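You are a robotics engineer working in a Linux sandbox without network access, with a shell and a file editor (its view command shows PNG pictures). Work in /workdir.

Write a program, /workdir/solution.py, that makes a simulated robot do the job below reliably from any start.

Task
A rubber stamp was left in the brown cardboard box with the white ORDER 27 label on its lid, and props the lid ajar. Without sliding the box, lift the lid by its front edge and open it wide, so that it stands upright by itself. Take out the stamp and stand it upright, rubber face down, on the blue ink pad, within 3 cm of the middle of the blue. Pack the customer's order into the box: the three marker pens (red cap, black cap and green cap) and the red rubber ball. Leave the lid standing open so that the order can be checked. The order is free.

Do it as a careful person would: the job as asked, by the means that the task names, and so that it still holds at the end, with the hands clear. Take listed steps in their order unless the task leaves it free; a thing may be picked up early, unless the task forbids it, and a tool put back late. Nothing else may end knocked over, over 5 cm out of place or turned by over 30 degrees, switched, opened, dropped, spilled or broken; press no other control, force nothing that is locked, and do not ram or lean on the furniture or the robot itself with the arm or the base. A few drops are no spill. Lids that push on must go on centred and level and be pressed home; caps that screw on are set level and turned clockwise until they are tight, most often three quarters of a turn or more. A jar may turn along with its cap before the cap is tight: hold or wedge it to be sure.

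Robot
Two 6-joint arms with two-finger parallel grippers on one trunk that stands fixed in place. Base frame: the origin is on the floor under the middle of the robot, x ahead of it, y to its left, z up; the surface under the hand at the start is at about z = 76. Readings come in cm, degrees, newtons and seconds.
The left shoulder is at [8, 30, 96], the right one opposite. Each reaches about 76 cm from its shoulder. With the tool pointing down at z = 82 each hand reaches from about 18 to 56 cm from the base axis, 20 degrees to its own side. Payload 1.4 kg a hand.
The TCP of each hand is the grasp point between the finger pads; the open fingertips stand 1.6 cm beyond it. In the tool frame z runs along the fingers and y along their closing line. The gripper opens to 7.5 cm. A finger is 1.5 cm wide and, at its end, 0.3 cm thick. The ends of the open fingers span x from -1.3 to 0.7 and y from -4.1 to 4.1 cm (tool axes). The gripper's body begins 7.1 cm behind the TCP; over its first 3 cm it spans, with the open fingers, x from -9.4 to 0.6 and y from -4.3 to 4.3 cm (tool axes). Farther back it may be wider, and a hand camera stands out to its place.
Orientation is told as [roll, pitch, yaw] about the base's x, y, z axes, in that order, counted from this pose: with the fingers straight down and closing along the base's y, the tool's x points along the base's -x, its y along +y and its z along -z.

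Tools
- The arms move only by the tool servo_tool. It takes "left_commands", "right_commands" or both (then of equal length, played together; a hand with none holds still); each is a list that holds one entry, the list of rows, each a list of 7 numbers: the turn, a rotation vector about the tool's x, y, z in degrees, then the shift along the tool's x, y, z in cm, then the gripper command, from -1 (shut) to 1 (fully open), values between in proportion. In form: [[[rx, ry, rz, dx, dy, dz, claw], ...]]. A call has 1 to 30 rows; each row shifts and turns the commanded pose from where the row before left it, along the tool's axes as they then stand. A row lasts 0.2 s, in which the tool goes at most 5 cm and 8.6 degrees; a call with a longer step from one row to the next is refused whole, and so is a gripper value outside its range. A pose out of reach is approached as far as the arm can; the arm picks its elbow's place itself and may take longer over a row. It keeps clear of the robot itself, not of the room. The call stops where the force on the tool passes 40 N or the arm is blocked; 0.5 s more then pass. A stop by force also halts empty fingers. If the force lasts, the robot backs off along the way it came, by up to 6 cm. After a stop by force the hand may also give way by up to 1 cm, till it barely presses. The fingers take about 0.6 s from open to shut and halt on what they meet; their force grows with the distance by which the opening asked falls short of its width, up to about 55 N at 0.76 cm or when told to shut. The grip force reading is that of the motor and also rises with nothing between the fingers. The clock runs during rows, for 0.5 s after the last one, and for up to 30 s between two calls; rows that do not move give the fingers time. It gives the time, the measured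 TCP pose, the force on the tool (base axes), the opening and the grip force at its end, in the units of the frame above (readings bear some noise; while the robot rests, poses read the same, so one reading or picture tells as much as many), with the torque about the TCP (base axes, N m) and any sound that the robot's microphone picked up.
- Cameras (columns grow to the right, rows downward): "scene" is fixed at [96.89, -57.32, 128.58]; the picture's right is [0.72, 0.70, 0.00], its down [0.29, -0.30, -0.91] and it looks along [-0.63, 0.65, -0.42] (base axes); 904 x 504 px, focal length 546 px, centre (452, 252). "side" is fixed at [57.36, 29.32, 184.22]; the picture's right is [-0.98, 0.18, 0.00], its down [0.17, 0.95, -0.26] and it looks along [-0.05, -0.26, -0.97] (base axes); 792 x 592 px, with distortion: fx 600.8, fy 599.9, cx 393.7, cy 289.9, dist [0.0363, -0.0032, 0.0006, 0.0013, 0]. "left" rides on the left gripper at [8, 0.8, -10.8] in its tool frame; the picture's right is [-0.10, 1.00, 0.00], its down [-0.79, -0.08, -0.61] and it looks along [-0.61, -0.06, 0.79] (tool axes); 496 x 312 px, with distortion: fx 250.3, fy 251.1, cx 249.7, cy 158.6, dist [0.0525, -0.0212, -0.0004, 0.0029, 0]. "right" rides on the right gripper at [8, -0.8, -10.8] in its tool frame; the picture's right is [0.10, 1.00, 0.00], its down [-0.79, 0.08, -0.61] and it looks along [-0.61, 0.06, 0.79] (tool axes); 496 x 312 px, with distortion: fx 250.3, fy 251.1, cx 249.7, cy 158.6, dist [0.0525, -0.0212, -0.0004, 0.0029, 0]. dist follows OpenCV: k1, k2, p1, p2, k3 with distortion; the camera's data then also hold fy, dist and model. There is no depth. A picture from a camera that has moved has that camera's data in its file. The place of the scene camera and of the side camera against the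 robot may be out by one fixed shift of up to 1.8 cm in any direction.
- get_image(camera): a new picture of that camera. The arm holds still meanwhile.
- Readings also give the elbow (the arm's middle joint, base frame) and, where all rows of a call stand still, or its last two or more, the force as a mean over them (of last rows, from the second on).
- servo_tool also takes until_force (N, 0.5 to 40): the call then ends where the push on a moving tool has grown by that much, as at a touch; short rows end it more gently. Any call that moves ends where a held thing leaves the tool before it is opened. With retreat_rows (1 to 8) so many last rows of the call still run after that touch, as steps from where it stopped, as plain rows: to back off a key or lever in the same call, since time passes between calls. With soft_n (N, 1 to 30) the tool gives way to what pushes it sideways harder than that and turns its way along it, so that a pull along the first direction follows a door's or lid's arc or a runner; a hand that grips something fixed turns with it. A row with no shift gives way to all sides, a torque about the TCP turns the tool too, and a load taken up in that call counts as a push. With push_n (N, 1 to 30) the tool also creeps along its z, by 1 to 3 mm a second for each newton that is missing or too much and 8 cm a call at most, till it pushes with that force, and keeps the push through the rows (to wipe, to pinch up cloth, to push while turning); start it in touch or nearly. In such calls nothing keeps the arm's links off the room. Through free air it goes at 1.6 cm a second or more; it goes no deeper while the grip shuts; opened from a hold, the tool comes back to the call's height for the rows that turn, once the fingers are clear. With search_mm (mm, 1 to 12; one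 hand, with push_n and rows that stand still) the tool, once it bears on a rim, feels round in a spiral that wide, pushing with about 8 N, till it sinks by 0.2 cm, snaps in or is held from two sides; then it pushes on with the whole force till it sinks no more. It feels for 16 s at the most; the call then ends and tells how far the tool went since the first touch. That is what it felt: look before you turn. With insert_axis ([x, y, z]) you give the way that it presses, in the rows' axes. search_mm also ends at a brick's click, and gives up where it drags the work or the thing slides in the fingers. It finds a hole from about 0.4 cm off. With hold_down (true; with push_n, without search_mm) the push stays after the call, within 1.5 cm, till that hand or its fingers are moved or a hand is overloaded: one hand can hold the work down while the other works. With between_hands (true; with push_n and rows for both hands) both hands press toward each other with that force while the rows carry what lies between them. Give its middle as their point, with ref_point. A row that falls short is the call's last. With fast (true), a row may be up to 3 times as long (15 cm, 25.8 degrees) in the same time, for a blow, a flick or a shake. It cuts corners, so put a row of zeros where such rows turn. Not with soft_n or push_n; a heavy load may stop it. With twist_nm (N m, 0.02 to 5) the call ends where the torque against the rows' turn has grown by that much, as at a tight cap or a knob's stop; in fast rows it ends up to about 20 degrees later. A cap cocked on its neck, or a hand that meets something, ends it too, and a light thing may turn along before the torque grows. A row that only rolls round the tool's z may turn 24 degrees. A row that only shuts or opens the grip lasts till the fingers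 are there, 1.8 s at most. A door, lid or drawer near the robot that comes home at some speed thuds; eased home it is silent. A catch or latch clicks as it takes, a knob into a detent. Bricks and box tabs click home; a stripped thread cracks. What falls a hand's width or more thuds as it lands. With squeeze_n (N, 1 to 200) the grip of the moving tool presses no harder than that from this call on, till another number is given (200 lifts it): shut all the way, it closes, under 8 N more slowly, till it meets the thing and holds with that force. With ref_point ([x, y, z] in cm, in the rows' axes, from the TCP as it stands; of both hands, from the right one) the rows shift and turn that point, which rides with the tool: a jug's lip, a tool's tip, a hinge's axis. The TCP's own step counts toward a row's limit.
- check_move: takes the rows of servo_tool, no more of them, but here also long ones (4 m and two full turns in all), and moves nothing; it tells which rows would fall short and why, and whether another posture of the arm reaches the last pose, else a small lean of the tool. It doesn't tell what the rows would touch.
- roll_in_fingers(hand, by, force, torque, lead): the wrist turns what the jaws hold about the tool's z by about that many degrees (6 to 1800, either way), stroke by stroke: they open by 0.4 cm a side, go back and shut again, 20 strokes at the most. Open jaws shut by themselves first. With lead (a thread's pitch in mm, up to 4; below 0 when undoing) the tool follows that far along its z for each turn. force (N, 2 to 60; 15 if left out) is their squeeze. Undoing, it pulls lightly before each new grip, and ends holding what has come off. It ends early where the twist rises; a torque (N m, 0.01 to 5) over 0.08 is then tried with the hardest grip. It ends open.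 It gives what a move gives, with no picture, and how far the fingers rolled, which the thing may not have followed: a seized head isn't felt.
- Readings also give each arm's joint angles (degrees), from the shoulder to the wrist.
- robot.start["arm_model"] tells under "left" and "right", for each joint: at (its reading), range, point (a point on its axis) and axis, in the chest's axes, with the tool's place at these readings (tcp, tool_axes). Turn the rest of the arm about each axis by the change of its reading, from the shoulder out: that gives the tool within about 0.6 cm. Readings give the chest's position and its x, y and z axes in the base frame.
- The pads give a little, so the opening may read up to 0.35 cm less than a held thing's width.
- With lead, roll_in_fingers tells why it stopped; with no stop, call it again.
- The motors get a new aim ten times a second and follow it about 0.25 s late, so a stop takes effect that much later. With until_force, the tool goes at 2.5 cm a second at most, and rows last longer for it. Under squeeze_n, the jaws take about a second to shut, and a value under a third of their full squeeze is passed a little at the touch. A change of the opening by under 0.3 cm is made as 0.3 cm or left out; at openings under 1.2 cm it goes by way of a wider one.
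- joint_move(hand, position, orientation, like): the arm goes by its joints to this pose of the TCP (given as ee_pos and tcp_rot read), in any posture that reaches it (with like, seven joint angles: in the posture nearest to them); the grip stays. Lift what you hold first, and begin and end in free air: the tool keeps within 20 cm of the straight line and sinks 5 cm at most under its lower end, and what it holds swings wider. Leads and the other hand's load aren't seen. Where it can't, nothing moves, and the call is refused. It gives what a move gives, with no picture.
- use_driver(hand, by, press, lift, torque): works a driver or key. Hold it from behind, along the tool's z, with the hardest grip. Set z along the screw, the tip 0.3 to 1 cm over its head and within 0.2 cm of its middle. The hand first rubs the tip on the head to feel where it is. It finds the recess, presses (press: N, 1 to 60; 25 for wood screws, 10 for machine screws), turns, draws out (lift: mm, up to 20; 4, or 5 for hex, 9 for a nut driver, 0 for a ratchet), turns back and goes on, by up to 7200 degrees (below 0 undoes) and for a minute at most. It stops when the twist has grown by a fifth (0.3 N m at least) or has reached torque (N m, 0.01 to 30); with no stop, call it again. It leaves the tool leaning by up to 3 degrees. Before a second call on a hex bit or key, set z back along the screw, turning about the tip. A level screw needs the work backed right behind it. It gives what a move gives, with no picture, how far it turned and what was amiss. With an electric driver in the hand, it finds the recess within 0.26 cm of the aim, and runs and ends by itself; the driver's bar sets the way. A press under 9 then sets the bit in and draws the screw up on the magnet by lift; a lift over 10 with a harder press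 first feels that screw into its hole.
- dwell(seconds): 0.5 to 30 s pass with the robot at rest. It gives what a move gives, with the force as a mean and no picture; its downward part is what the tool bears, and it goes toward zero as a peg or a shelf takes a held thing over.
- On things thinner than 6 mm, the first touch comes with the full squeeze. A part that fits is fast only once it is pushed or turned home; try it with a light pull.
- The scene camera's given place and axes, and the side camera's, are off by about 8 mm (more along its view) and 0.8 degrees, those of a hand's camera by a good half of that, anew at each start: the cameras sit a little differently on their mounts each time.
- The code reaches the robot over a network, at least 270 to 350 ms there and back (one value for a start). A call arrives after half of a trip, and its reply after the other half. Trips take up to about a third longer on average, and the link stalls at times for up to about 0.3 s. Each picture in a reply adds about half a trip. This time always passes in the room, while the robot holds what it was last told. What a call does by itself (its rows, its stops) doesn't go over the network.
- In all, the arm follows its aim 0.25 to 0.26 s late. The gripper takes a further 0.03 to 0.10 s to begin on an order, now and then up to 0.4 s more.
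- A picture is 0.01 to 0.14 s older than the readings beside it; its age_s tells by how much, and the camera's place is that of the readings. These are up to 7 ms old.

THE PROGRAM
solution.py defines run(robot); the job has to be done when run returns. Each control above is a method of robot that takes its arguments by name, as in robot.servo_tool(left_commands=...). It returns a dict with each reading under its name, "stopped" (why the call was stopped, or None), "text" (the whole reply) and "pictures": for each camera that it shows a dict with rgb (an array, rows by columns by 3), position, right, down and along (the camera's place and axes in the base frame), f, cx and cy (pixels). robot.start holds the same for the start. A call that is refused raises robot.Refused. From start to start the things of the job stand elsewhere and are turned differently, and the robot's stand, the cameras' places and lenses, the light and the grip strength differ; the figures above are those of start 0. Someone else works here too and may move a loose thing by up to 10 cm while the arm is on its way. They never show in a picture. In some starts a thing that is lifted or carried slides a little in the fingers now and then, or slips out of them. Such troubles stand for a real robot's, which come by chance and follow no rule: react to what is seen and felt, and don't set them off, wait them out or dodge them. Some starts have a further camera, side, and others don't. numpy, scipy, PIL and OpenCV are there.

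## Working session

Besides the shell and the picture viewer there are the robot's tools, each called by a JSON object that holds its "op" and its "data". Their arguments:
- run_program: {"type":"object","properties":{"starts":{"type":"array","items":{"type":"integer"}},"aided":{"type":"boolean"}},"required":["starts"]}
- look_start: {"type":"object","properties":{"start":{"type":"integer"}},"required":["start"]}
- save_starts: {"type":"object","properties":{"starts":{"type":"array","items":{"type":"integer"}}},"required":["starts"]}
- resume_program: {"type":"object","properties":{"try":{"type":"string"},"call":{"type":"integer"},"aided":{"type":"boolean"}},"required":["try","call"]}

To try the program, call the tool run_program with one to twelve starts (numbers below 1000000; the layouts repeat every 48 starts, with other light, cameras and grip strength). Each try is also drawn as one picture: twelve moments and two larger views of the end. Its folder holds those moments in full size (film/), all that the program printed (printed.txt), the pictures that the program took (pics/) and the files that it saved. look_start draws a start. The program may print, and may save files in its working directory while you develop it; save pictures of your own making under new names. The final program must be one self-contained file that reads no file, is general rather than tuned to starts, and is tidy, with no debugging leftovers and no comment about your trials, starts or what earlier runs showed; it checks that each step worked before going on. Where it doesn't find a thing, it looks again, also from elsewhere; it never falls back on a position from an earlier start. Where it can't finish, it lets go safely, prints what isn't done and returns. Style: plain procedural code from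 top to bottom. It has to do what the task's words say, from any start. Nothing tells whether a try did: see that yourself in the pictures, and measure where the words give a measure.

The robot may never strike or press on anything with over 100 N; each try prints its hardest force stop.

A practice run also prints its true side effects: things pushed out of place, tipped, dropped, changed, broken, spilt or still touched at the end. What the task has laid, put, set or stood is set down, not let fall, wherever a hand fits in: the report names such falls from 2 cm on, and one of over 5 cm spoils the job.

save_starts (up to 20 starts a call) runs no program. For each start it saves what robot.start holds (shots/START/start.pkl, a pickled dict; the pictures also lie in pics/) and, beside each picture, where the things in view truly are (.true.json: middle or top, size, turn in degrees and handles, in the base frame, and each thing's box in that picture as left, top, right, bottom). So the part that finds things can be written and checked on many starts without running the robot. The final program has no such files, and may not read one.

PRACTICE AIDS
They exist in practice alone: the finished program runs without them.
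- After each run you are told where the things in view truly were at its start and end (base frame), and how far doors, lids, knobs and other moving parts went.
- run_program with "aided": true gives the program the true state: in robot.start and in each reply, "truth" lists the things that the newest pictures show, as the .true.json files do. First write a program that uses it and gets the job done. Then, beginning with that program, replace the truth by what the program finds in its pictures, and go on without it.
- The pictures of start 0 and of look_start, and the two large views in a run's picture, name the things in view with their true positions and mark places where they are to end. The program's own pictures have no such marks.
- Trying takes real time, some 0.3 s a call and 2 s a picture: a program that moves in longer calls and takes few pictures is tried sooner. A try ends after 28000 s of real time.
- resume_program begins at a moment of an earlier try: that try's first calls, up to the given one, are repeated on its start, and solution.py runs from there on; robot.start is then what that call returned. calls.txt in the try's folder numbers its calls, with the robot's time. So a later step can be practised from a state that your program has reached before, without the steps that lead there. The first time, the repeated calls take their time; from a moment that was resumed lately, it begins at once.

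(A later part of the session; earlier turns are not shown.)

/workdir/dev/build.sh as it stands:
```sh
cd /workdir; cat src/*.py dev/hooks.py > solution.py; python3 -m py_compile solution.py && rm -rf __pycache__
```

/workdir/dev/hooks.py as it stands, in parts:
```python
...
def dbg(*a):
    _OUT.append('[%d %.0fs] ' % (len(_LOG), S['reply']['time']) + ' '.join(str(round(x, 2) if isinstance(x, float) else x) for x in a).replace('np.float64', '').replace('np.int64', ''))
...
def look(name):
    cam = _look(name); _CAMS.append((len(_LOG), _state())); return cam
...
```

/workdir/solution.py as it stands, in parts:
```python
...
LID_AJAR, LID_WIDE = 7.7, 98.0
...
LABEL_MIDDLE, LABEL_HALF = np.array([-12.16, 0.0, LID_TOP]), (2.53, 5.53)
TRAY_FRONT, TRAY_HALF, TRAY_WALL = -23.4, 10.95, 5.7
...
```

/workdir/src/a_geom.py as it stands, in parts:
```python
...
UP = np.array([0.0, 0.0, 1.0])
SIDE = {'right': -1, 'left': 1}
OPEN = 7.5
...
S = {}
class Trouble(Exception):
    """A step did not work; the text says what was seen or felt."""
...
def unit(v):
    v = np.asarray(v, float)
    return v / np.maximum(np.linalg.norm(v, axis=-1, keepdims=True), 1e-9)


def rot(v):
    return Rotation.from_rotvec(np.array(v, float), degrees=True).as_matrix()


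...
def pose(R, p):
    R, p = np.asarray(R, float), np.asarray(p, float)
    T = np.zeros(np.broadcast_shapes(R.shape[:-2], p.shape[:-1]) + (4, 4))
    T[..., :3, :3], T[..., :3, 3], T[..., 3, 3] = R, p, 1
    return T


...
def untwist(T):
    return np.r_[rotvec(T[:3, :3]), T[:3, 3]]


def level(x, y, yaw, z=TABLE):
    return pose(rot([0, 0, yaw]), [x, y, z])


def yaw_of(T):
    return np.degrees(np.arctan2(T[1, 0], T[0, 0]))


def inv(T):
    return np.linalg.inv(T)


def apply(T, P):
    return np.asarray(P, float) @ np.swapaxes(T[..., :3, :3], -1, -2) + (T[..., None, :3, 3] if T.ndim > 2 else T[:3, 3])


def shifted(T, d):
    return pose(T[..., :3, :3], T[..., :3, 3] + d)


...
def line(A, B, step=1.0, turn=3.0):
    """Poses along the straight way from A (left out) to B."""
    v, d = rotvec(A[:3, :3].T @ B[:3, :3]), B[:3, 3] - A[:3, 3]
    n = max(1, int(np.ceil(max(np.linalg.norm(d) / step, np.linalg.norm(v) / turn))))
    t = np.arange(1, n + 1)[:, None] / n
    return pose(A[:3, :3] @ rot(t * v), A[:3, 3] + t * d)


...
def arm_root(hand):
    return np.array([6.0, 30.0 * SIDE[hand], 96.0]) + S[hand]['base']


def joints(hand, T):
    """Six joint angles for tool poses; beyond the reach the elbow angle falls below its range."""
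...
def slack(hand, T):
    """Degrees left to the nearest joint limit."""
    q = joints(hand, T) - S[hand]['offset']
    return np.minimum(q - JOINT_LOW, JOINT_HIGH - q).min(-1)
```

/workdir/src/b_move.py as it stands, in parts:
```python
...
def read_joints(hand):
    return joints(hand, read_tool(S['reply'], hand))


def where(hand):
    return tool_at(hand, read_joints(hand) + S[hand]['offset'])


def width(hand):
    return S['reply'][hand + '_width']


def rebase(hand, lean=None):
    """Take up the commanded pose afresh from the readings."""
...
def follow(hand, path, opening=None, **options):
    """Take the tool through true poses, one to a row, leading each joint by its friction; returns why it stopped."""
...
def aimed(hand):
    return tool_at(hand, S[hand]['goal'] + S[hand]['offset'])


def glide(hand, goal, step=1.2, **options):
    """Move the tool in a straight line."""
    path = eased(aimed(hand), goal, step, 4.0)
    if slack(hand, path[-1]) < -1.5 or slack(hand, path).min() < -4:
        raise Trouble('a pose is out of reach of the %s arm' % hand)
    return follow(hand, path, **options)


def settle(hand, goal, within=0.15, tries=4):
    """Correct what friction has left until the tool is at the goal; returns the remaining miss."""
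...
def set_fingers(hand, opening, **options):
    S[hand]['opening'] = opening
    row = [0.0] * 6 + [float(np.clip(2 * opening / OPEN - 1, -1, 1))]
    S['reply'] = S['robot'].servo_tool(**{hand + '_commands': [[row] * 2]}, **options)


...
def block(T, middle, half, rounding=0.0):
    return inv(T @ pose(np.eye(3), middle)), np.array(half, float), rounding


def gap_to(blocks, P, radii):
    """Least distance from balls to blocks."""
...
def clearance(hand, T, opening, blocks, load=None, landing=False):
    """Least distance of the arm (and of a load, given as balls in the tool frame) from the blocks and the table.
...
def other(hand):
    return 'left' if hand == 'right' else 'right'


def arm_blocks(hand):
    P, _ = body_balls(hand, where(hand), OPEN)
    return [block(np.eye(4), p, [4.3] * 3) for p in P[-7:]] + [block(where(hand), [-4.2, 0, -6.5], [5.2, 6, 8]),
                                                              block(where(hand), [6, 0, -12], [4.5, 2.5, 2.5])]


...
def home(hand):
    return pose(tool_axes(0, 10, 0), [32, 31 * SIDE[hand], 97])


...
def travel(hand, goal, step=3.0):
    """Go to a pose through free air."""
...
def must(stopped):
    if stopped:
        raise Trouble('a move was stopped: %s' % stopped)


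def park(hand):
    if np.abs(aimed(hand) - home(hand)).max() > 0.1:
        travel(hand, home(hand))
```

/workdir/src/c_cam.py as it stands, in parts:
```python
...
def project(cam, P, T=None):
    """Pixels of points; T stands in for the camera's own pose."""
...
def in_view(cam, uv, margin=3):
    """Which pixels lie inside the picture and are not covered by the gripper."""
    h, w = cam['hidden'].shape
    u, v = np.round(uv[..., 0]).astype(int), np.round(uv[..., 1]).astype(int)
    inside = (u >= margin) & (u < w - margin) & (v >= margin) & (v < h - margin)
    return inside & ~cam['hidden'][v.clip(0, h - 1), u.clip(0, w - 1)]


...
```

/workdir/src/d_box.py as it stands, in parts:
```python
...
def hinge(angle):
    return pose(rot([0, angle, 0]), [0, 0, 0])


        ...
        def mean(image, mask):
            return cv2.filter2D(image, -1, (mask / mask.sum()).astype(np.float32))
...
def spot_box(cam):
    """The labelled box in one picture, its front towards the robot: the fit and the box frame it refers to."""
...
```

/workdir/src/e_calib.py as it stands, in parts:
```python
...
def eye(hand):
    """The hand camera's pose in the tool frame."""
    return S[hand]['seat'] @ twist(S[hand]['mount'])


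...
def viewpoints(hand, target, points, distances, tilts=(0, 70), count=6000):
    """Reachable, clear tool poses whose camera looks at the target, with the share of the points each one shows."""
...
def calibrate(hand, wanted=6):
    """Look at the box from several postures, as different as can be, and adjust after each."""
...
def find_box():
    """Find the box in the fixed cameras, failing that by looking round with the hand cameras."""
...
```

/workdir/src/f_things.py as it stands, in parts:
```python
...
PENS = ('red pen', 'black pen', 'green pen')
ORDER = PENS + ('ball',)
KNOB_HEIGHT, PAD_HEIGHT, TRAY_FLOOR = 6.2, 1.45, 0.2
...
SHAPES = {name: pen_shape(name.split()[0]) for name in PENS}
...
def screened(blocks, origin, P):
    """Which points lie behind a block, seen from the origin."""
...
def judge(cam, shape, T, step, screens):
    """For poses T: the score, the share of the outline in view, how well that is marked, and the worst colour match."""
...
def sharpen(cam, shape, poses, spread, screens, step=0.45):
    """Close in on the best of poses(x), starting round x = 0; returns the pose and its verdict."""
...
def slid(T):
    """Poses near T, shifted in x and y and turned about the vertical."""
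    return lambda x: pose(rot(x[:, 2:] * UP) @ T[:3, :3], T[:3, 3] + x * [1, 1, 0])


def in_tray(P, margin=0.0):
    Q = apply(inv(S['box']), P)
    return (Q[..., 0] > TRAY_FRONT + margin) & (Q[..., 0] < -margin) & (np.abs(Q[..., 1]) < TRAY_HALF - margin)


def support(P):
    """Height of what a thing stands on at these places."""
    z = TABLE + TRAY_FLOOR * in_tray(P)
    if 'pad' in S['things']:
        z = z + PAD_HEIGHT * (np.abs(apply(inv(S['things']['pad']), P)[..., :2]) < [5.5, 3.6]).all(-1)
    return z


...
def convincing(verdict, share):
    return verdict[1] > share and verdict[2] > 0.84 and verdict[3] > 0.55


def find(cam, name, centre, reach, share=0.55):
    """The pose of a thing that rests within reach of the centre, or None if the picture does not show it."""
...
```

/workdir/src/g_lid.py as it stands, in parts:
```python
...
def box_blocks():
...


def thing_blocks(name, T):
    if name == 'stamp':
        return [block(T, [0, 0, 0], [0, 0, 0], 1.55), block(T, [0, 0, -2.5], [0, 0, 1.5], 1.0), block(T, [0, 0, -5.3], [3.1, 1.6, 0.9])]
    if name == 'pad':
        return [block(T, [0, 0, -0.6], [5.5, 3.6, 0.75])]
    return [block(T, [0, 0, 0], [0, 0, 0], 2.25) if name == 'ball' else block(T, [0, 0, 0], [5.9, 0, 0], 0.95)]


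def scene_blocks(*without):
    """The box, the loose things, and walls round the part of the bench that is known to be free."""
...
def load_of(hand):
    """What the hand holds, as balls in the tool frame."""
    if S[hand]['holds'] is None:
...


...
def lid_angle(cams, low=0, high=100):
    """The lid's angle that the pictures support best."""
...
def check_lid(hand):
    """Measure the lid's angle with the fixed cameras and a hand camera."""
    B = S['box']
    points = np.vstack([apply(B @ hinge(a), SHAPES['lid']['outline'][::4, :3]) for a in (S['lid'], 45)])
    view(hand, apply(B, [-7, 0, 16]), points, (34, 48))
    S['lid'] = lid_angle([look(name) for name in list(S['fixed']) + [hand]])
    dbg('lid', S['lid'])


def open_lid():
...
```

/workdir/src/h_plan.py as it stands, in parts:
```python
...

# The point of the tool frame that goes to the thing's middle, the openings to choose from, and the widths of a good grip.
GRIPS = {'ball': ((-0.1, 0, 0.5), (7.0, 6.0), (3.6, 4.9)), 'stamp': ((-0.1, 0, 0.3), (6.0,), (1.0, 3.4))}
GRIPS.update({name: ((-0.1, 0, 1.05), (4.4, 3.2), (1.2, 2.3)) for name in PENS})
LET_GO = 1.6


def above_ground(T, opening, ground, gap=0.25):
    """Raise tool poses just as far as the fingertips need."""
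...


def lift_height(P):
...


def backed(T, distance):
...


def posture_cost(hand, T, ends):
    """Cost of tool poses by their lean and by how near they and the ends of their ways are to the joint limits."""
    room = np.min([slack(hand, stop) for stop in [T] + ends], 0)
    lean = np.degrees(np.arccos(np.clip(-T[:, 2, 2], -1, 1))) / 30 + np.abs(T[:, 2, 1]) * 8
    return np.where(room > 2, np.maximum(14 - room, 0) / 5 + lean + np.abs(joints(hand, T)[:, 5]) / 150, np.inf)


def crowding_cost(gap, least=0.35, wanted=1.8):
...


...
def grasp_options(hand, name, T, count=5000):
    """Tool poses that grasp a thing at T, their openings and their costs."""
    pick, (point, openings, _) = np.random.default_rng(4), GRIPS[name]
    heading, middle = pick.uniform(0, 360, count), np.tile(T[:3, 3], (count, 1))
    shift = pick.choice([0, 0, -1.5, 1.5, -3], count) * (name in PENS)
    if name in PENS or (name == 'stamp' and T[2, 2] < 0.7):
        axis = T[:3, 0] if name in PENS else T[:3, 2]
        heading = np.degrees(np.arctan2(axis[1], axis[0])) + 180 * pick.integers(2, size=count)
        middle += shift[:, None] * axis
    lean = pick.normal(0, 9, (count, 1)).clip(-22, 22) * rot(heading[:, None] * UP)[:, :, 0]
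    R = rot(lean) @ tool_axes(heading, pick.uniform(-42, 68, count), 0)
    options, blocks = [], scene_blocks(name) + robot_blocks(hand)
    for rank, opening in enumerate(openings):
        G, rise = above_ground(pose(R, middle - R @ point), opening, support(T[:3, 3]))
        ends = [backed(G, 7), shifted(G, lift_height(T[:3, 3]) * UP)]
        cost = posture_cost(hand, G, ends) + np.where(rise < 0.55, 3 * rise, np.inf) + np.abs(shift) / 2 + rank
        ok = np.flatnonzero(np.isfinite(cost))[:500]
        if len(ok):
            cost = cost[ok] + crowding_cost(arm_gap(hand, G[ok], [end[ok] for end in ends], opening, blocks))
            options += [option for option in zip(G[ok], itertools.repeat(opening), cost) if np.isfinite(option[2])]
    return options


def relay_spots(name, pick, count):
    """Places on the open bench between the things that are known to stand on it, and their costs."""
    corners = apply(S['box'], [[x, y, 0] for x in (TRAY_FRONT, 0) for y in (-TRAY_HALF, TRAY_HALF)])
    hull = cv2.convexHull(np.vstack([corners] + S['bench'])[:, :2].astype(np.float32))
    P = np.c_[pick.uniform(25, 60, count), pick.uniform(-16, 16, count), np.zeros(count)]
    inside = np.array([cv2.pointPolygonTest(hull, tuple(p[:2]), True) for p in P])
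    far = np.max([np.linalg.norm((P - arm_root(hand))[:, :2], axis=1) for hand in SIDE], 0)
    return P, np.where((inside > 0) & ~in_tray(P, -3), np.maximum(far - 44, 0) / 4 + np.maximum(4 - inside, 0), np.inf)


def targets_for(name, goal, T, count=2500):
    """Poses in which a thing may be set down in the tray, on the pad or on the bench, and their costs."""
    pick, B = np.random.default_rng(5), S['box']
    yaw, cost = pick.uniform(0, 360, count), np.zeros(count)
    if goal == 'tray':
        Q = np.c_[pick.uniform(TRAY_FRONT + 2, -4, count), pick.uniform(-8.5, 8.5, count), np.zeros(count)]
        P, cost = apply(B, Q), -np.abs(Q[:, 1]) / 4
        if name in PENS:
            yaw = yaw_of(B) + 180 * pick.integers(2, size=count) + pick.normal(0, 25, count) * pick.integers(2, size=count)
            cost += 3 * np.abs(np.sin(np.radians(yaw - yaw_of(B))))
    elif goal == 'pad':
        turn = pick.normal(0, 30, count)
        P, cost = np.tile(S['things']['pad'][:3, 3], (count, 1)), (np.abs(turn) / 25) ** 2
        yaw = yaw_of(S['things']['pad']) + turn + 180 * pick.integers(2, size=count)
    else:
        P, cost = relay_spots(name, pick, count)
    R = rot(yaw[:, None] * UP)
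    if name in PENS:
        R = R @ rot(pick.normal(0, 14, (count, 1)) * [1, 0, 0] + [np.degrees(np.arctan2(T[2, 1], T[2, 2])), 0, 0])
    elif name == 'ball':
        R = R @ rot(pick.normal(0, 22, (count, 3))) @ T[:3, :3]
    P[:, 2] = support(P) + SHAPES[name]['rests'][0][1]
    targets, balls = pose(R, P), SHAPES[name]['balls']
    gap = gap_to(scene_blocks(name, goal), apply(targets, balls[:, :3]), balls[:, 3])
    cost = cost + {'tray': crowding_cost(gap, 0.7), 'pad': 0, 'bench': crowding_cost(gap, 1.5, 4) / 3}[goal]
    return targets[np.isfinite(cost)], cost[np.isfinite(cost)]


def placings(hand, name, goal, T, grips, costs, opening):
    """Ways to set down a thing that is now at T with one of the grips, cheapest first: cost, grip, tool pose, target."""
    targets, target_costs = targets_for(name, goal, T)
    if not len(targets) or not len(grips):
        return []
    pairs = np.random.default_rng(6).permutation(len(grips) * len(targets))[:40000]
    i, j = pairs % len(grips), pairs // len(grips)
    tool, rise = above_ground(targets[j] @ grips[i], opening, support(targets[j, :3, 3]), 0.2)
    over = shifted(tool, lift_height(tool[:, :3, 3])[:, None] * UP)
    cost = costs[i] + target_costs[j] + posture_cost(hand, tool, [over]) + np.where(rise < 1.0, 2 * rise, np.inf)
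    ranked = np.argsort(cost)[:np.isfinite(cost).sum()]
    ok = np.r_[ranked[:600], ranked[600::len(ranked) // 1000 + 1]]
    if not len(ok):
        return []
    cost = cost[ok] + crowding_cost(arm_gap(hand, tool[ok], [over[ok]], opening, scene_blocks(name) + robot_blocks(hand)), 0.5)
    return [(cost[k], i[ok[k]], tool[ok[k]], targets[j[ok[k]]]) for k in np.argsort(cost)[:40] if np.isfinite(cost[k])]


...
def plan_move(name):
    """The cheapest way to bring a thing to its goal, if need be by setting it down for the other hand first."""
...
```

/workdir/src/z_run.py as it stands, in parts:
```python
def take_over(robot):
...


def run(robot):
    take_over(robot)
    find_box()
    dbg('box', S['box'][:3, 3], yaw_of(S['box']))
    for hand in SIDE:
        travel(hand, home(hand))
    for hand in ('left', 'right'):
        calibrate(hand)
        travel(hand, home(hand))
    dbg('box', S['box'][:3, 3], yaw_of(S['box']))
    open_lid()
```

```bash
cd /workdir; python3 - <<'E'
import re
s=open('src/h_plan.py').read()
old=s[s.index("def targets_for"):s.index("def placings")]
new='''def tray_spots(name, pick, count):
    """Places and turns in the tray, and their costs: the ball keeps to its side, the pens to three lanes beside it."""
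    B, stray = S['box'], pick.random(count) < 0.3
    side = np.sign(apply(inv(B), S['things'].get('ball', np.eye(4))[:3, 3])[1] + 1e-6)
    lanes = np.array(PEN_LANES if name in PENS else BALL_LANES)
    y = np.where(stray, pick.uniform(-8.5, 8.5, count), pick.choice(lanes, count) + pick.normal(0, 0.2, count))
    turn = pick.normal(0, np.where(stray, 35, 6))
    cost = np.minimum(3 * np.abs(y[:, None] - lanes).min(1) + (turn / 7) ** 2 * (name in PENS), 9)
    return (apply(B, np.c_[pick.uniform(TRAY_FRONT + 2, -4, count), side * y, np.zeros(count)]),
            yaw_of(B) + turn + (180 * pick.integers(2, size=count) if name in PENS else pick.uniform(0, 360, count)), cost)


def targets_for(name, goal, T, count):
    """Poses in which a thing may be set down in the tray, on the pad or on the bench, and their costs."""
    pick = np.random.default_rng(5)
    if goal == 'tray':
        P, yaw, cost = tray_spots(name, pick, count)
    elif goal == 'pad':
        turn = pick.normal(0, 30, count)
        P, cost = np.tile(S['things']['pad'][:3, 3], (count, 1)), (np.abs(turn) / 25) ** 2
        yaw = yaw_of(S['things']['pad']) + turn + 180 * pick.integers(2, size=count)
    else:
        (P, cost), yaw = relay_spots(pick, count), pick.uniform(0, 360, count)
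    R = rot(yaw[:, None] * UP)
    if name in PENS:
        R = R @ rot(pick.normal(0, 14, (count, 1)) * [1, 0, 0] + [np.degrees(np.arctan2(T[2, 1], T[2, 2])), 0, 0])
    elif name == 'ball':
        R = R @ rot(pick.normal(0, 22, (count, 3))) @ T[:3, :3]
    P[:, 2] = support(P) + SHAPES[name]['rests'][0][1]
    targets, balls = pose(R, P), SHAPES[name]['balls']
    gap = gap_to(scene_blocks(name, goal), apply(targets, balls[:, :3]), balls[:, 3])
    cost = cost + {'tray': crowding_cost(gap, 0.7, 1.5), 'pad': 0, 'bench': crowding_cost(gap, 1.5, 4) / 3}[goal]
    return targets[np.isfinite(cost)], cost[np.isfinite(cost)]


'''
s=s.replace(old,new).replace("def relay_spots(name, pick, count)","def relay_spots(pick, count)")
s=s.replace("LET_GO = 1.6\n","LET_GO = 1.4\nPEN_LANES, BALL_LANES = (2.3, -1.2, -4.7), (6.6, 7.0)\n")
s=s.replace("targets_for(name, goal, T)\n","targets_for(name, goal, T, 2500 if len(grips) > 1 else 15000)\n")
s=s.replace("ends = [backed(G, 7), shifted","ends = [stand_off(G), shifted")
s=s.replace('''def posture_cost''','''def stand_off(T):
    """From where the hand camera has a last good look at a thing and its neighbours."""
    return shifted(backed(T, 7), 2 * UP)


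def posture_cost''')
open('src/h_plan.py','w').write(s)
s=open('src/g_lid.py').read()
s=s.replace('''    return [block(T, [0, 0, 0], [0, 0, 0], 2.25) if name == 'ball' else block(T, [0, 0, 0], [5.9, 0, 0], 0.95)]''',
'''    brush = 0.5 * in_tray(T[:3, 3])
    return [block(T, [0, 0, 0], [0, 0, 0], 2.25 - brush) if name == 'ball' else block(T, [0, 0, 0], [5.9, 0, 0], 0.95 - brush)]''')
s=s.replace('''def thing_blocks(name, T):
''','''def thing_blocks(name, T):
    """Packed things count as a little thinner, since a finger may brush them."""
''')
open('src/g_lid.py','w').write(s)
E
export OMP_NUM_THREADS=1 OPENBLAS_NUM_THREADS=1
(python3 dev/t_plan.py 0 2 4 8 14 28 > /tmp/a.txt 2>&1 &  python3 dev/t_plan.py 36 3 6 18 21 45 > /tmp/b.txt 2>&1; wait); cat /tmp/a.txt /tmp/b.txt
```

```text
0 [ 72. -10.] ((0, 0, 76, 90), (0, 10, 88, 90), (98.0))
   sta l p c6.1 t60 (-27,49,-104); bal r t c6.0 t45 (-16,7,27); red r t c3.6 t21 (-14,-5,0); bla l t c13.2 t43 (-15,-1,175); gre r t c6.6 t29 (-12,2,3);  20s
2 [ 67. -10.] ((0, 0, 76, 90), (0, 0, 82, 90), (98.0))
   sta l p c3.6 t41 (-18,46,-7); bal l t c7.3 t8 (-17,7,-143); red r t c2.5 t13 (-14,-5,0); bla r t c6.5 t26 (-11,2,-178); gre r t c5.0 t17 (-11,-1,0);  5s
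4 [ 67. -15.] ((4, 0, 76, 90), (4, 0, 82, 90), (98.0))
   sta l p c5.5 t60 (-27,50,41); bal r t c3.5 t28 (-16,7,-170); red r t c1.8 t11 (-15,-5,3); bla r t c4.3 t20 (-10,2,-179); gre r t c5.1 t1 (-15,-1,-7);  6s
8 [77. -5.] ((-7.5, 0, 72, -90), (-7.5, 0, 94, -90), (92.0))
   sta l p c6.8 t60 (-32,53,-142); bal l t c13.4 t39 (-13,7,-125); red r t c7.6 t45 (-14,-5,-4); bla l t c9.5 t40 (-15,2,179); gre r t c8.6 t39 (-12,-1,4);  19s
14 [ 77. -15.] ((-7.5, 0, 72, 90), (-7.5, 10, 94, 90), (96.0))
   sta r b c11.5 t36 (-29,15,-20); sta l p c1.4 t14 (-21,40,-11); bal l b c19.3 t6 (-28,15,3); bal r t c7.5 t14 (-15,6,109); red r t c3.7 t26 (-15,-5,3); bla r t c15.1 t37 (-14,-1,175); gre r t c9.8 t27 (-15,2,-3);  34s
28 [ 51. -58.] ((7.5, 0, 76, 90), (7.5, 0, 82, 90), (98.0))
   sta r p c3.5 t42 (-26,45,-116); bal r t c2.3 t12 (-16,7,-75); red r t c2.3 t11 (-15,-1,1); bla r t c3.1 t8 (-15,-5,-178); gre r t c5.4 t17 (-12,2,-4);  4s
36 [67. -5.] ((0, 0, 76, 90), (0, 0, 82, 90), (98.0))
   sta l p c2.6 t36 (-21,47,-16); bal l t c4.2 t12 (-17,7,-73); red l t c5.2 t33 (-15,-1,1); bla l t c8.9 t26 (-13,2,178); gre r t c4.2 t13 (-15,-5,3);  6s
3 [72. -5.] ((0, 0, 76, -90), (0, 0, 88, -90), (98.0))
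   sta l p c3.8 t48 (-21,43,-39); bal l t c7.2 t3 (-15,7,-22); red l t c5.8 t42 (-15,-1,1); bla l t c10.4 t44 (-15,-5,-178); gre r t c7.4 t25 (-15,2,-3);  20s
6 [ 77. -10.] ((-7.5, 0, 76, 90), (-7.5, 20, 94, 90), (94.0))
   sta r b c10.2 t38 (-28,13,-102); sta l p c1.5 t14 (-26,40,-30); bal r t c5.9 t28 (-10,6,-27); red r t c4.8 t31 (-14,-5,0); bla l b c15.1 t8 (-28,13,-102); bla r t c5.9 t30 (-15,2,-180); gre r t c6.8 t28 (-15,-1,1);  22s
18 [ 77. -10.] ((-7.5, 0, 76, 90), (-7.5, 20, 94, 90), (94.0))
   sta l p c9.4 t66 (-21,49,-57); bal r t c7.9 t38 (-10,7,15); red r t c4.6 t32 (-14,-5,0); bla l b c15.1 t6 (-28,16,66); bla r t c5.3 t40 (-14,2,-0); gre r t c7.3 t44 (-12,-1,4);  19s
21 [ 77. -10.] ((-7.5, 0, 76, 90), (-7.5, 20, 94, 90), (94.0))
   sta l p c9.4 t66 (-19,51,-42); bal l t c14.6 t25 (-11,5,-107); red r t c4.6 t33 (-14,-5,0); bla l b c16.5 t6 (-28,16,66); bla r t c6.8 t23 (-15,-1,-7); gre r t c10.1 t35 (-14,2,-6);  32s
45 [77. -5.] ((-7.5, 0, 72, -90), (-7.5, 0, 94, -90), (92.0))
   sta l p c6.6 t60 (-33,46,-144); bal r t c9.2 t48 (-14,7,-27); red r t c7.6 t45 (-14,-5,-4); bla l t c12.3 t41 (-13,-1,-179); gre r t c8.7 t40 (-15,2,-3);  26s
```

```bash
cd /workdir; cat > src/i_look.py <<'E'
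# ---------------------------------------------------------------- looking round

def nearest_hand(P):
    return min(SIDE, key=lambda hand: np.linalg.norm(P - arm_root(hand)))


def ring(centre, radius):
    return centre + np.vstack([np.zeros(3), rot(np.arange(0, 360, 30)[:, None] * UP) @ [radius, 0, 0]])


def view(hand, target, points, distances=(24, 36), variety=0):
    """A picture of the points from as steep as can be, taken with this hand; variety asks for another side."""
    far = max(0.0, np.linalg.norm((target - arm_root(hand))[:2]) - 60)
    T, shown = viewpoints(hand, target, points, (distances[0] + far / 2, distances[1] + far))
    if not len(T):
        raise Trouble('no place to look from for the %s hand' % hand)
    eyes = (T @ eye(hand))[:, :3, 3]
    sight = unit(eyes - target)
    merit = 100 * shown + 45 * sight[:, 2] + 25 * variety * sight[:, 1] - np.abs(joints(hand, T) - read_joints(hand)).max(1) / 8
    best = max(np.argsort(-merit)[:80], key=lambda k: merit[k] - 100 * screened(box_blocks(), eyes[k], points).mean())
    if width(hand) < OPEN - 0.3:
        set_fingers(hand, OPEN)
    travel(hand, T[best])
    return look(hand)


def outline_of(name):
    return apply(S['things'][name], SHAPES[name]['outline'][:, :3])


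def refresh(cam, without=()):
    """Update the things that this picture shows at or near their places; returns their names."""
    shown = []
    for name, T in list(S['things'].items()):
        if name not in without and in_view(cam, project(cam, outline_of(name))).mean() > 0.6:
            T = find(cam, name, T[:3, 3], 2.5)
            if T is None:
                T = find(cam, name, S['things'][name][:3, 3], 13, 0.7)
            if T is not None:
                S['things'][name] = T
                shown.append(name)
    return shown


def discover(cam, names, centre, reach):
    for name in names:
        T = None if name in S['things'] else find(cam, name, centre, reach, 0.65)
        if T is not None:
            S['things'][name] = T


def confirm(name):
    """Look at a thing from close by, and forget it if it is not there."""
    P = S['things'][name][:3, 3]
    hand = nearest_hand(P)
    park(other(hand))
    for variety in (0, 1, -1):
        cam = view(hand, P, np.vstack([ring(P, 8), outline_of(name)]), variety=variety)
        if name in refresh(cam):
            discover(cam, NAMES, P, 25)
            return True
    S['empty'].setdefault(name, []).append(P)
    del S['things'][name]
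    return False


def within_reach(P):
    return np.linalg.norm((P - arm_root(nearest_hand(P)))[:2]) < 76


def survey(names):
    """Find things that are not known: with the fixed cameras, then by going over the bench with the hand cameras."""
    def missing():
        return [name for name in names if name not in S['things']]
    B = S['box']
    if missing():
        park_both()
        for camera_name in sorted(S['fixed'], reverse=True):
            cam = look(camera_name)
            for name in missing():
                discover(cam, [name], apply(B, [-12, 0, 0]), 14)
                discover(cam, [name], apply(B, [-15, 10, 0]), 60)
                if name in S['things'] and not within_reach(S['things'][name][:3, 3]):
                    del S['things'][name]
    spots = [(-12, 0)] * (S['lid'] > 60) + [(-24, -20), (-26, 24), (-24, 48), (-32, 0), (-6, 26), (-6, -22), (-4, 50), (-22, 64)]
    for variety, (x, y) in itertools.product((0, 1), spots):
        P = apply(B, [x, y, 1])
        if missing():
            hand = nearest_hand(P)
            park(other(hand))
            cam = view(hand, P, ring(P, 8 if in_tray(P) else 13), (28, 40), variety * (-SIDE[hand]))
            discover(cam, missing(), P, 28)
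    return missing()


def tray_in(cam, reach):
    """The box frame from the open tray in a picture, searched within reach of its last place, or None."""
    B, shape, screens = S['box'], SHAPES['tray'], [b for hand in SIDE if hand != cam['hand'] for b in arm_blocks(hand)]
    middle, steps = pose(np.eye(3), [TRAY_FRONT / 2, 0, 0]), np.arange(-reach, reach + 0.1, 0.75)
    T = slid(B @ middle)(np.array(list(itertools.product(steps, steps, np.linspace(-2.5 * reach, 2.5 * reach, 2 * int(reach / 2) + 3))))) @ inv(middle)
    best = T[np.concatenate([judge(cam, shape, part, 0.55, screens)[0] for part in np.array_split(T, len(T) // 1500 + 1)]).argmax()]
    T, verdict = sharpen(cam, shape, lambda x: slid(best @ middle)(x) @ inv(middle), (0.4, 0.4, 1.5), screens)
    dbg('tray', cam['name'], untwist(inv(B) @ T)[2:5], np.array(verdict))
    return T if convincing(verdict, 0.6) else None


def lidded_box_in(cam):
    """The box frame from the nearly shut box in a picture, or None."""
    fit, B = spot_box(cam)
    if fit is None:
        return None
    B = cam['T'] @ inv(fit['T']) @ B
    middle = apply(B @ hinge(LID_AJAR), LABEL_MIDDLE)
    sight = middle - cam['T'][:3, 3]
    shift = sight * (S['box'][2, 3] - B[2, 3]) / sight[2]
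    return level(*(B[:3, 3] + shift)[:2], yaw_of(B), S['box'][2, 3])


def relocate_box():
    """Find the box and the angle of its lid afresh."""
    def pictures():
        for name in sorted(S['fixed'], reverse=True):
            yield look(name)
        for variety in (0, 1, -1):
            middle = apply(S['box'], [-14, 0, 5])
            yield view(nearest_hand(middle), middle, ring(middle, 17), (34, 48), variety)
    park_both()
    for cam in pictures():
        B = lidded_box_in(cam) if S['lid'] < 60 else None
        if B is not None:
            S['box'], S['lid'] = B, LID_AJAR
            if cam['hand']:
                return
        else:
            B = tray_in(cam, 12)
            if B is not None:
                S['box'] = B
                return check_lid(nearest_hand(B[:3, 3]))
    raise Trouble('the box is not to be seen')


E
cat > src/j_carry.py <<'E'
# ---------------------------------------------------------------- picking up and setting down

def gone_from(name, A, B):
    """How far the ends of a thing lie apart in two poses."""
    ends = np.array([[0, 0, 0]] + {'ball': [], 'pad': [], 'stamp': [[0, 0, -KNOB_HEIGHT]]}.get(name, [[6, 0, 0], [-6, 0, 0]]), float)
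    return np.linalg.norm(apply(A, ends) - apply(B, ends), axis=1).max()


def grasp_moved(name, grasp, A, B):
    """The grasp, planned for a thing at A, carried over to the thing at B."""
    if name in PENS:
        return B @ inv(A) @ grasp
    return shifted(grasp, B[:3, 3] - A[:3, 3])


def reach_for(name):
    """Bring a hand round a thing, following it with the hand camera; returns the plan."""
    for _ in range(4):
        plan, planned_for = plan_move(name), dict(S['things'])
        hand = plan['hand']
        dbg('plan', name, hand, plan['goal'], plan['cost'], plan['opening'], 'tilt', np.degrees(np.arccos(-plan['grasp'][2, 2])))
        park(other(hand))
        travel(hand, stand_off(plan['grasp']))
        set_fingers(hand, OPEN)
        if name not in refresh(look(hand)):
            if not confirm(name):
                raise Trouble('the %s is not where it was' % name)
            if gone_from(name, planned_for[name], S['things'][name]) < 1:
                travel(hand, stand_off(plan['grasp']))
        if max(gone_from(n, T, S['things'].get(n, T)) for n, T in planned_for.items() if n != 'pad') > 1.5:
            continue
        grasp = grasp_moved(name, plan['grasp'], planned_for[name], S['things'][name])
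        must(glide(hand, backed(grasp, 3.2), 0.9, opening=plan['opening']))
        settle(hand, backed(grasp, 3.2), 0.25, 2)
        T = find(look(hand), name, S['things'][name][:3, 3], 2.5, 0.3)
        if T is None or gone_from(name, T, S['things'][name]) > 1.2:
            must(glide(hand, stand_off(grasp)))
            S['things'][name] = S['things'][name] if T is None else T
            continue
        grasp, S['things'][name] = grasp_moved(name, grasp, S['things'][name], T), T
        must(glide(hand, grasp, 0.6))
        dbg('miss', settle(hand, grasp, 0.2, 3))
        return plan
    raise Trouble('the %s cannot be got between the fingers' % name)


def holding(hand, name):
    return GRIPS[name][2][0] < width(hand) < GRIPS[name][2][1]


def centred(name, G):
    """A thing's pose in the tool frame once the fingers have closed on it."""
    G = shifted(G, [0, -G[1, 3], 0])
    if name in PENS:
        G[:3, :3] = rot(np.degrees(np.cross(G[:3, 0], unit(G[:3, 0] * [1, 0, 1])))) @ G[:3, :3]
    return G


def pick_up(hand, name):
    arm, T = S[hand], S['things'][name]
    set_fingers(hand, 0, squeeze_n=GRIPS[name][3])
    dbg('closed', width(hand), S['reply'][hand + '_finger_force'])
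    if not holding(hand, name):
        raise Trouble('the fingers have missed the %s' % name)
    arm['holds'], arm['grip'], arm['taken'] = name, inv(centred(name, inv(where(hand)) @ T)), T
    del S['things'][name]
    rebase(hand)
    must(glide(hand, shifted(aimed(hand), lift_height(T[:3, 3]) * UP), 0.8))


def check_grip(hand):
    """See how the thing now sits between the fingers; returns how far it has slid."""
    arm, name, cam = S[hand], S[hand]['holds'], look(hand)
    if not holding(hand, name):
        raise Trouble('the %s has slipped out of the fingers' % name)
    tool, G, pivot = where(hand), inv(arm['grip']), pose(np.eye(3), GRIPS[name][0])

    def poses(x):
        return tool @ pivot @ pose(rot(x[:, 2:3] * [0, 1, 0]), x[:, [0, 0, 1]] * [1, 0, 1]) @ inv(pivot) @ G
    tries = np.array(list(itertools.product(np.arange(-2.4, 2.5, 0.3), np.arange(-1.2, 1.6, 0.3), range(-40, 41, 5) if name != 'ball' else [0])))
    score = judge(cam, SHAPES[name], poses(tries), 0.3, [])[0] - 0.02 * np.linalg.norm(tries * [1, 1, 0.1], axis=1)
    T, verdict = sharpen(cam, SHAPES[name], lambda x: poses(x + tries[score.argmax()]), (0.2, 0.2, 3 * (name != 'ball')), [], 0.3)
    dbg('grip', name, width(hand), untwist(inv(tool) @ T @ inv(G))[1], (inv(tool) @ T)[:3, 3], 'was', G[:3, 3], np.array(verdict))
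    if not convincing(verdict, 0.2):
        return 0.0
    arm['grip'] = inv(T) @ tool
    return gone_from(name, T, tool @ G)


def goal_has_moved(goal):
    """Whether the fixed cameras now show the pad or the tray somewhere else; if so, the new place is noted."""
    for name in sorted(S['fixed'], reverse=True) if goal != 'bench' else ():
        cam = look(name)
        was = S['things']['pad'] if goal == 'pad' else S['box']
        T = find(cam, 'pad', was[:3, 3], 13) if goal == 'pad' else tray_in(cam, 12)
        if T is not None:
            if np.linalg.norm(T[:3, 3] - was[:3, 3]) < 1.3:
                return False
            if goal == 'pad':
                S['things']['pad'] = T
            else:
                S['box'] = T
            return True
    return False


def put_down(hand, goal):
    """Carry what the hand holds to the goal, or to the bench if its grip does not allow that, and let go."""
    arm, name = S[hand], S[hand]['holds']
    check_grip(hand)
    for _ in range(5):
        for place in (goal, 'bench'):
            ways = placings(hand, name, place, arm['taken'], arm['grip'][None], np.zeros(1), width(hand) + LET_GO + 0.2)
            if ways:
                break
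        else:
            raise Trouble('no place to set down the %s' % name)
        cost, _, tool, target = ways[0]
        dbg('place', name, place, cost, untwist(inv(S['box']) @ target)[2:], 'tilt', np.degrees(np.arccos(-tool[2, 2])))
        over = shifted(tool, lift_height(target[:3, 3]) * UP)
        travel(hand, over, 2.0)
        if not goal_has_moved(place) and check_grip(hand) < 0.7:
            break
    sag = apply(tool @ inv(arm['grip']), SHAPES[name]['balls'][:, :3])[:, 2] - SHAPES[name]['balls'][:, 3]
    tool = above_ground(shifted(tool, (support(target[:3, 3]) + 0.1 - sag.min()) * UP), width(hand), support(target[:3, 3]), 0.15)[0]
    must(glide(hand, shifted(tool, UP), 0.7))
    settle(hand, shifted(tool, UP), 0.2, 3)
    must(glide(hand, tool, 0.3))
    dbg('down', (where(hand) - tool)[:3, 3])
    let_go(hand)
    S['things'][name] = target
    must(glide(hand, over, 0.7))
    return place


def let_go(hand):
    set_fingers(hand, min(width(hand) + LET_GO, OPEN))
    S['robot'].dwell(seconds=0.5)
    S[hand]['holds'] = None


def back_off(hand):
    """After a step has failed: set down what is still held, get clear and park."""
    name = S[hand]['holds']
    rebase(hand)
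    if name is not None:
        S['reply'] = S['robot'].dwell(seconds=1)
        try:
            if holding(hand, name):
                put_down(hand, 'bench')
        except Trouble as trouble:
            print('Setting down:', trouble)
            if holding(hand, name):
                lower_load(hand)
        S[hand]['holds'] = None
    if width(hand) < 4:
        set_fingers(hand, width(hand) + LET_GO)
    T = where(hand)
    ways = [end for end in (backed(T, 7), stand_off(T), shifted(T, 7 * UP)) if slack(hand, end) > 0]
    if ways and clearance(hand, T, width(hand), scene_blocks()) < 3:
        glide(hand, max(ways, key=lambda end: clearance(hand, line(T, end), width(hand), scene_blocks()).clip(None, 2).mean()), 0.8)
    park(hand)


def lower_load(hand):
    """Set the load down right where it is."""
    balls, T = load_of(hand), where(hand)
    drop = (apply(T, balls[:, :3])[:, 2] - balls[:, 3]).min() - support(T[:3, 3])
    follow(hand, line(T, shifted(T, -drop * UP), 0.5), until_force=12)
    let_go(hand)


def bring(name):
    """Move a thing to its goal or a step nearer to it, and look at where it has come to rest."""
    park_both()
    plan = reach_for(name)
    pick_up(plan['hand'], name)
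    put_down(plan['hand'], plan['goal'])
    confirm(name)


E
python3 - <<'E'
s=open('/workdir/src/h_plan.py').read()
s=s.replace('''# The point of the tool frame that goes to the thing's middle, the openings to choose from, and the widths of a good grip.
GRIPS = {'ball': ((-0.1, 0, 0.5), (7.0, 6.0), (3.6, 4.9)), 'stamp': ((-0.1, 0, 0.3), (6.0,), (1.0, 3.4))}
GRIPS.update({name: ((-0.1, 0, 1.05), (4.4, 3.2), (1.2, 2.3)) for name in PENS})''','''# The point of the tool frame that goes to the thing's middle, the openings to choose from, the widths of a good grip, the squeeze.
GRIPS = {'ball': ((-0.1, 0, 0.5), (7.0, 6.0), (3.6, 4.9), 22), 'stamp': ((-0.1, 0, 0.3), (6.0,), (1.0, 3.4), 40)}
GRIPS.update({name: ((-0.1, 0, 1.05), (4.4, 3.2), (1.2, 2.3), 30) for name in PENS})''')
s=s.replace("(point, openings, _) = np","(point, openings, _, _) = np")
open('/workdir/src/h_plan.py','w').write(s)
s=open('/workdir/src/f_things.py').read()
s=s.replace("ORDER = PENS + ('ball',)","ORDER = ('ball',) + PENS\nNAMES = ('pad', 'stamp') + ORDER")
open('/workdir/src/f_things.py','w').write(s)
s=open('/workdir/src/b_move.py').read()
s=s.rstrip('\n')+'''


def park_both():
    for hand in sorted(SIDE, key=lambda hand: -where(hand)[2, 3]):
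        park(hand)


'''
open('/workdir/src/b_move.py','w').write(s)
s=open('/workdir/src/g_lid.py').read()
s=s.replace('''    view(hand, apply(B, [-7, 0, 16]), points, (34, 48))
    S['lid'] = lid_angle([look(name) for name in list(S['fixed']) + [hand]])''','''    S['lid'] = lid_angle([view(hand, apply(B, [-7, 0, 16]), points, (34, 48))] + [look(name) for name in S['fixed']])''')
open('/workdir/src/g_lid.py','w').write(s.rstrip('\n')+'\n\n\n')
for f in ('f_things','h_plan'):
    s=open(f'/workdir/src/{f}.py').read(); open(f'/workdir/src/{f}.py','w').write(s.rstrip('\n')+'\n\n\n')
s=open('/workdir/src/z_run.py').read()
s='# ---------------------------------------------------------------- the job\n\n'+s[:s.index('def run(')]+'''def done(name):
    """Whether a thing, as last seen, is where it belongs."""
    T = S['things'].get(name)
    if T is None or (name == 'stamp' and 'pad' not in S['things']):
        return False
    if name == 'stamp':
        return T[2, 2] > 0.9 and np.linalg.norm((T - S['things']['pad'])[:2, 3]) < 1.8
    return in_tray(outline_of(name), -0.3).all()


def prepare():
    """Find the box, calibrate the arms on it and find the things round it."""
    find_box()
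    for hand in SIDE:
        travel(hand, home(hand))
    for hand in ('left', 'right'):
        calibrate(hand)
        park(hand)
    survey(('pad',) + ORDER)
    S['bench'] = [T[:3, 3] for T in S['things'].values()]


def move_things():
    failures = dict.fromkeys(('stamp',) + ORDER, 0)
    for _ in range(30):
        left = [name for name in failures if not done(name) and failures[name] < 5]
        if not left:
            return
        name = min(left, key=lambda name: failures[name] // 2)
        try:
            if survey([name] + ['pad'] * (name == 'stamp')):
                failures[name] += 2
                raise Trouble('the %s or its place is not to be seen' % name)
            if name == 'stamp' and not confirm('pad'):
                raise Trouble('the pad is not where it was')
            if not done(name):
                bring(name)
        except Trouble as trouble:
            print('Trying again:', trouble)
            dbg('TROUBLE', trouble)
            failures[name] += 1
            for hand in SIDE:
                back_off(hand)


def run(robot):
    take_over(robot)
    prepare()
    open_lid()
    move_things()
    park_both()
    dbg('done', [name for name in ('stamp',) + ORDER if not done(name)])
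'''
open('/workdir/src/z_run.py','w').write(s)
E
sh dev/build.sh
```

```text
(no output)
```

{"op": "run_program", "data": {"starts": [2], "aided": true}}

```text
start 2: the program ran to its end; ended at 140 s after 58 calls; force stops 0; side effects: none; picture: runs/010_start2/film.png
truly, at the start (base frame, cm): box lid middle [55.3, -10.0, 82.3], turned to 7.7 degrees (shut 0.0, open 98.0); ink pad top [48.2, 36.3, 77.4], turned 176.0 degrees; marker pen middle [37.0, 12.0, 76.9], turned 0.0 degrees; marker pen middle [47.0, 14.0, 76.9], turned -115.0 degrees; marker pen middle [41.0, -30.0, 76.9], turned 0.0 degrees; rubber ball middle [30.4, 36.1, 78.2], turned 145.0 degrees; ink pad middle [47.9, 32.7, 76.8], turned 176.0 degrees; lid right flap middle [57.8, 25.9, 76.1], turned to 0.0 degrees (shut 73.0, open 0.0); lid right flap middle [58.3, 25.4, 76.3], turned to 0.0 degrees (shut 73.0, open 0.0); lid right back tab middle [58.4, 40.2, 76.3], turned to 0.0 degrees (shut 88.0, open 0.0); order box middle [54.9, -10.0, 78.9], turned 0.0 degrees; lid right corner tab middle [57.7, 12.3, 76.1], turned to 0.0 degrees (shut 85.0, open 0.0); lid right corner tab middle [58.3, 11.8, 76.3], turned to 0.0 degrees (shut 85.0, open 0.0); tray right flap middle [59.0, 56.0, 76.3], turned to -0.0 degrees (shut 90.0, open 0.0); box lid middle [41.9, -64.4, 93.6], turned to -0.0 degrees (shut 0.0, open 98.0); tray right flap middle [58.8, 56.5, 76.1], turned to 0.0 degrees (shut 90.0, open 0.0)
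truly, at the end (base frame, cm): box lid middle [72.5, -10.0, 87.6], turned to 96.1 degrees (shut 0.0, open 98.0); rubber stamp middle [54.0, -10.0, 80.1], turned -90.0 degrees; ink pad top [48.2, 36.3, 77.4], turned 176.0 degrees; marker pen middle [37.0, 12.0, 76.9], turned 0.0 degrees; order box tray top [55.0, -10.0, 76.2], turned 0.0 degrees; marker pen middle [47.0, 14.0, 76.9], turned -115.0 degrees; marker pen middle [41.0, -30.0, 76.9], turned 0.0 degrees; rubber ball middle [30.4, 36.1, 78.2], turned 145.0 degrees; ink pad middle [47.9, 32.7, 76.8], turned 176.0 degrees; lid right flap middle [57.8, 25.9, 76.1], turned to 0.0 degrees (shut 73.0, open 0.0); lid right flap middle [58.3, 25.4, 76.3], turned to 0.0 degrees (shut 73.0, open 0.0); lid right back tab middle [58.4, 40.2, 76.3], turned to 0.0 degrees (shut 88.0, open 0.0); lid right back tab middle [58.1, 40.7, 76.1], turned to 0.0 degrees (shut 88.0, open 0.0); box lid middle [41.9, -64.4, 93.6], turned to -0.0 degrees (shut 0.0, open 98.0); order box middle [54.9, -10.0, 78.9], turned 0.0 degrees; box lid middle [42.1, -65.3, 100.1], turned to -0.0 degrees (shut 0.0, open 98.0)
truly, parts that move: box lid turns from 0 (shut) to 98 (open) degrees: 7.7 at the start, 7.7 to 96.1 on the way, 96.1 at the end; lid right flap turns from 73 (shut) to 0 (open) degrees: 0 at the start, 0 to 0 on the way, 0 at the end; lid right flap turns from 73 (shut) to 0 (open) degrees: 0 at the start, 0 to 0 on the way, 0 at the end; lid right back tab turns from 88 (shut) to 0 (open) degrees: 0 at the start, 0 to 0 on the way, 0 at the end; lid right corner tab turns from 85 (shut) to 0 (open) degrees: 0 at the start, 0 to 0 on the way, 0 at the end; lid right corner tab turns from 85 (shut) to 0 (open) degrees: 0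 at the start, 0 to 0 on the way, 0 at the end; tray right flap turns from 90 (shut) to 0 (open) degrees: -0 at the start, -0 to -0 on the way, -0 at the end; box lid turns from 0 (shut) to 98 (open) degrees: -0 at the start, -0 to -0 on the way, -0 at the end
le "solution.py", line 1780, in run
    try: _run(_Rec(robot))
         ~~~~^^^^^^^^^^^^^
  File "solution.py", line 1748, in run
    move_things()
    ~~~~~~~~~~~^^
  File "solution.py", line 1729, in move_things
    if survey([name] + ['pad'] * (name == 'stamp')):
       ~~~~~~^^^^^^^^^^^^^^^^^^^^^^^^^^^^^^^^^^^^^^
  File "solution.py", line 1445, in survey
    spots = [(-12, 0)] * (S['lid'] > 60) + [(-24, -20), (-26, 24), (-24, 48), (-32, 0), (-6, 26), (-6, -22), (-4, 50), (-22, 64)]
            ~~~~~~~~~~~^~~~~~~~~~~~~~~~~
TypeError: can't multiply sequence by non-int of type 'numpy.bool'
```

```bash
cd /workdir; cut -c1-230 runs/010*/out.txt | head -60; cat runs/010*/calls.txt | tail -22 | cut -c1-150
```

```text
[4 11s] view left 133 0.96 [0.5 0.4 0.1]
[6 16s] view left 131 0.98 [0.5 0.5 1.4 1.4]
[8 20s] view left 132 1.0 [0.5 0.5 1.  1.7 0.8]
[10 23s] view left 147 0.99 [0.5 0.6 1.6 1.2 1.1 1.4]
[12 28s] view left 143 0.98 [0.5 0.6 1.2 1.6 0.9 1.5 1.7]
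[14 32s] view left 155 0.99 [0.6 0.6 1.1 1.8 0.7 1.6 1.5 2. ]
[14 32s] left [ 0.79  0.51  0.15 -1.43  1.55 -0.95] [ 0.17 -0.41 -0.06] [ 0.49  0.08  0.19  0.21  0.4  -0.76] [ 67.37 -10.56  76.1 ] -0.11
[17 42s] view right 134 0.96 [0.6 0.5 1.1 1.7 0.7 1.6 1.5 2.  0.3]
[19 47s] view right 154 0.97 [0.7 0.6 1.1 1.7 0.7 1.6 1.5 2.  1.2 1.3]
[21 51s] view right 141 0.97 [0.7 0.5 1.1 1.7 0.7 1.6 1.5 2.  0.9 1.6 1.1]
[23 54s] view right 151 0.99 [0.7 0.6 1.  1.7 0.7 1.6 1.5 2.  1.  1.8 0.8 1.3]
[25 60s] view right 140 0.99 [0.7 0.6 1.  1.7 0.7 1.6 1.5 2.  1.  1.7 0.7 1.4 0.9]
[27 63s] view right 150 0.97 [0.7 0.6 1.  1.7 0.7 1.6 1.5 2.  1.1 1.6 0.9 1.4 1.1 1.8]
[27 63s] right [0.04 0.26 0.18 0.82 1.62 0.32] [ 0.09 -0.01 -0.03] [-0.33  0.24  0.5   0.23 -0.2  -0.63] [ 66.34 -10.51  76.11] -0.23
[30 70s] find pad side
[30 70s] find pad side (array([50.3, 37.2, 77.4]), 89, array([1.05, 0.32, 1.  , 0.69]))
[30 70s] find ball side
[30 70s] find ball side (array([30.2, 35.2, 78.2]), 0, array([1.56, 0.79, 1.  , 1.  ]))
[30 70s] find red pen side
[30 70s] find red pen side (array([36.9, 11.7, 76.9]), -1, array([1.7, 1. , 1. , 1. ]))
[30 70s] find black pen side
[30 70s] find black pen side (array([46.9, 13.6, 76.9]), -115, array([1.67, 1.  , 0.97, 1.  ]))
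[30 70s] find green pen side
[30 70s] find green pen side (array([ 40.9, -30.2,  76.9]), -2, array([1.7, 1. , 1. , 1. ]))
[31 70s] find pad scene
[31 70s] find pad scene (array([48.5, 35.3, 77.4]), -4, array([1.55, 1.  , 0.86, 0.99]))
[31 70s] hook right (0, 0, 76, 90) (0, 0, 82, 90) 98.0
[34 87s] close ((144), (0.88), array([-0.36, -0.07, -0.65, -0.13, -0.05,  0.34]))
[38 92s] close ((138), (0.84), array([-0.23,  0.09, -0.67, -0.13, -0.13,  0.35]))
[44 102s] risen 20.5
[47 116s] tip [-20.89   0.08   6.22]
[55 130s] lid 96.5
[57 137s] find stamp side (array([ 53.5, -10.4,  82.4]), -90, array([1.28, 1.  , 0.75, 0.76]))
[57 137s] find stamp side (array([ 53.5, -10.3,  82.4]), -90, array([1.28, 1.  , 0.75, 0.75]))
[58 137s] find stamp scene (array([ 54. , -10.8,  82.4]), 98, array([1.48, 0.94, 0.94, 0.73]))
Traceback (most recent call last):
  File "solution.py", line 1780, in run
    try: _run(_Rec(robot))
         ~~~~^^^^^^^^^^^^^
  File "solution.py", line 1748, in run
    move_things()
    ~~~~~~~~~~~^^
  File "solution.py", line 1729, in move_things
    if survey([name] + ['pad'] * (name == 'stamp')):
       ~~~~~~^^^^^^^^^^^^^^^^^^^^^^^^^^^^^^^^^^^^^^
  File "solution.py", line 1445, in survey
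    spots = [(-12, 0)] * (S['lid'] > 60) + [(-24, -20), (-26, 24), (-24, 48), (-32, 0), (-6, 26), (-6, -22), (-4, 50), (-22, 64)]
            ~~~~~~~~~~~^~~~~~~~~~~~~~~~~
TypeError: can't multiply sequence by non-int of type 'numpy.bool'

cpu 23
37 92.4 s servo_tool
38 92.8 s get_image
39 95.1 s servo_tool
40 96.1 s servo_tool
41 97.2 s servo_tool
42 98.4 s servo_tool
43 102.3 s servo_tool
44 102.6 s get_image
45 108.6 s servo_tool
46 111.3 s servo_tool
47 115.5 s servo_tool
48 115.9 s get_image
49 118.9 s dwell
50 122.8 s servo_tool
51 126.8 s servo_tool
52 130.2 s servo_tool
53 130.5 s get_image
54 131.1 s get_image
55 131.7 s get_image
56 137.0 s servo_tool
57 137.4 s get_image
58 140.1 s get_image
```

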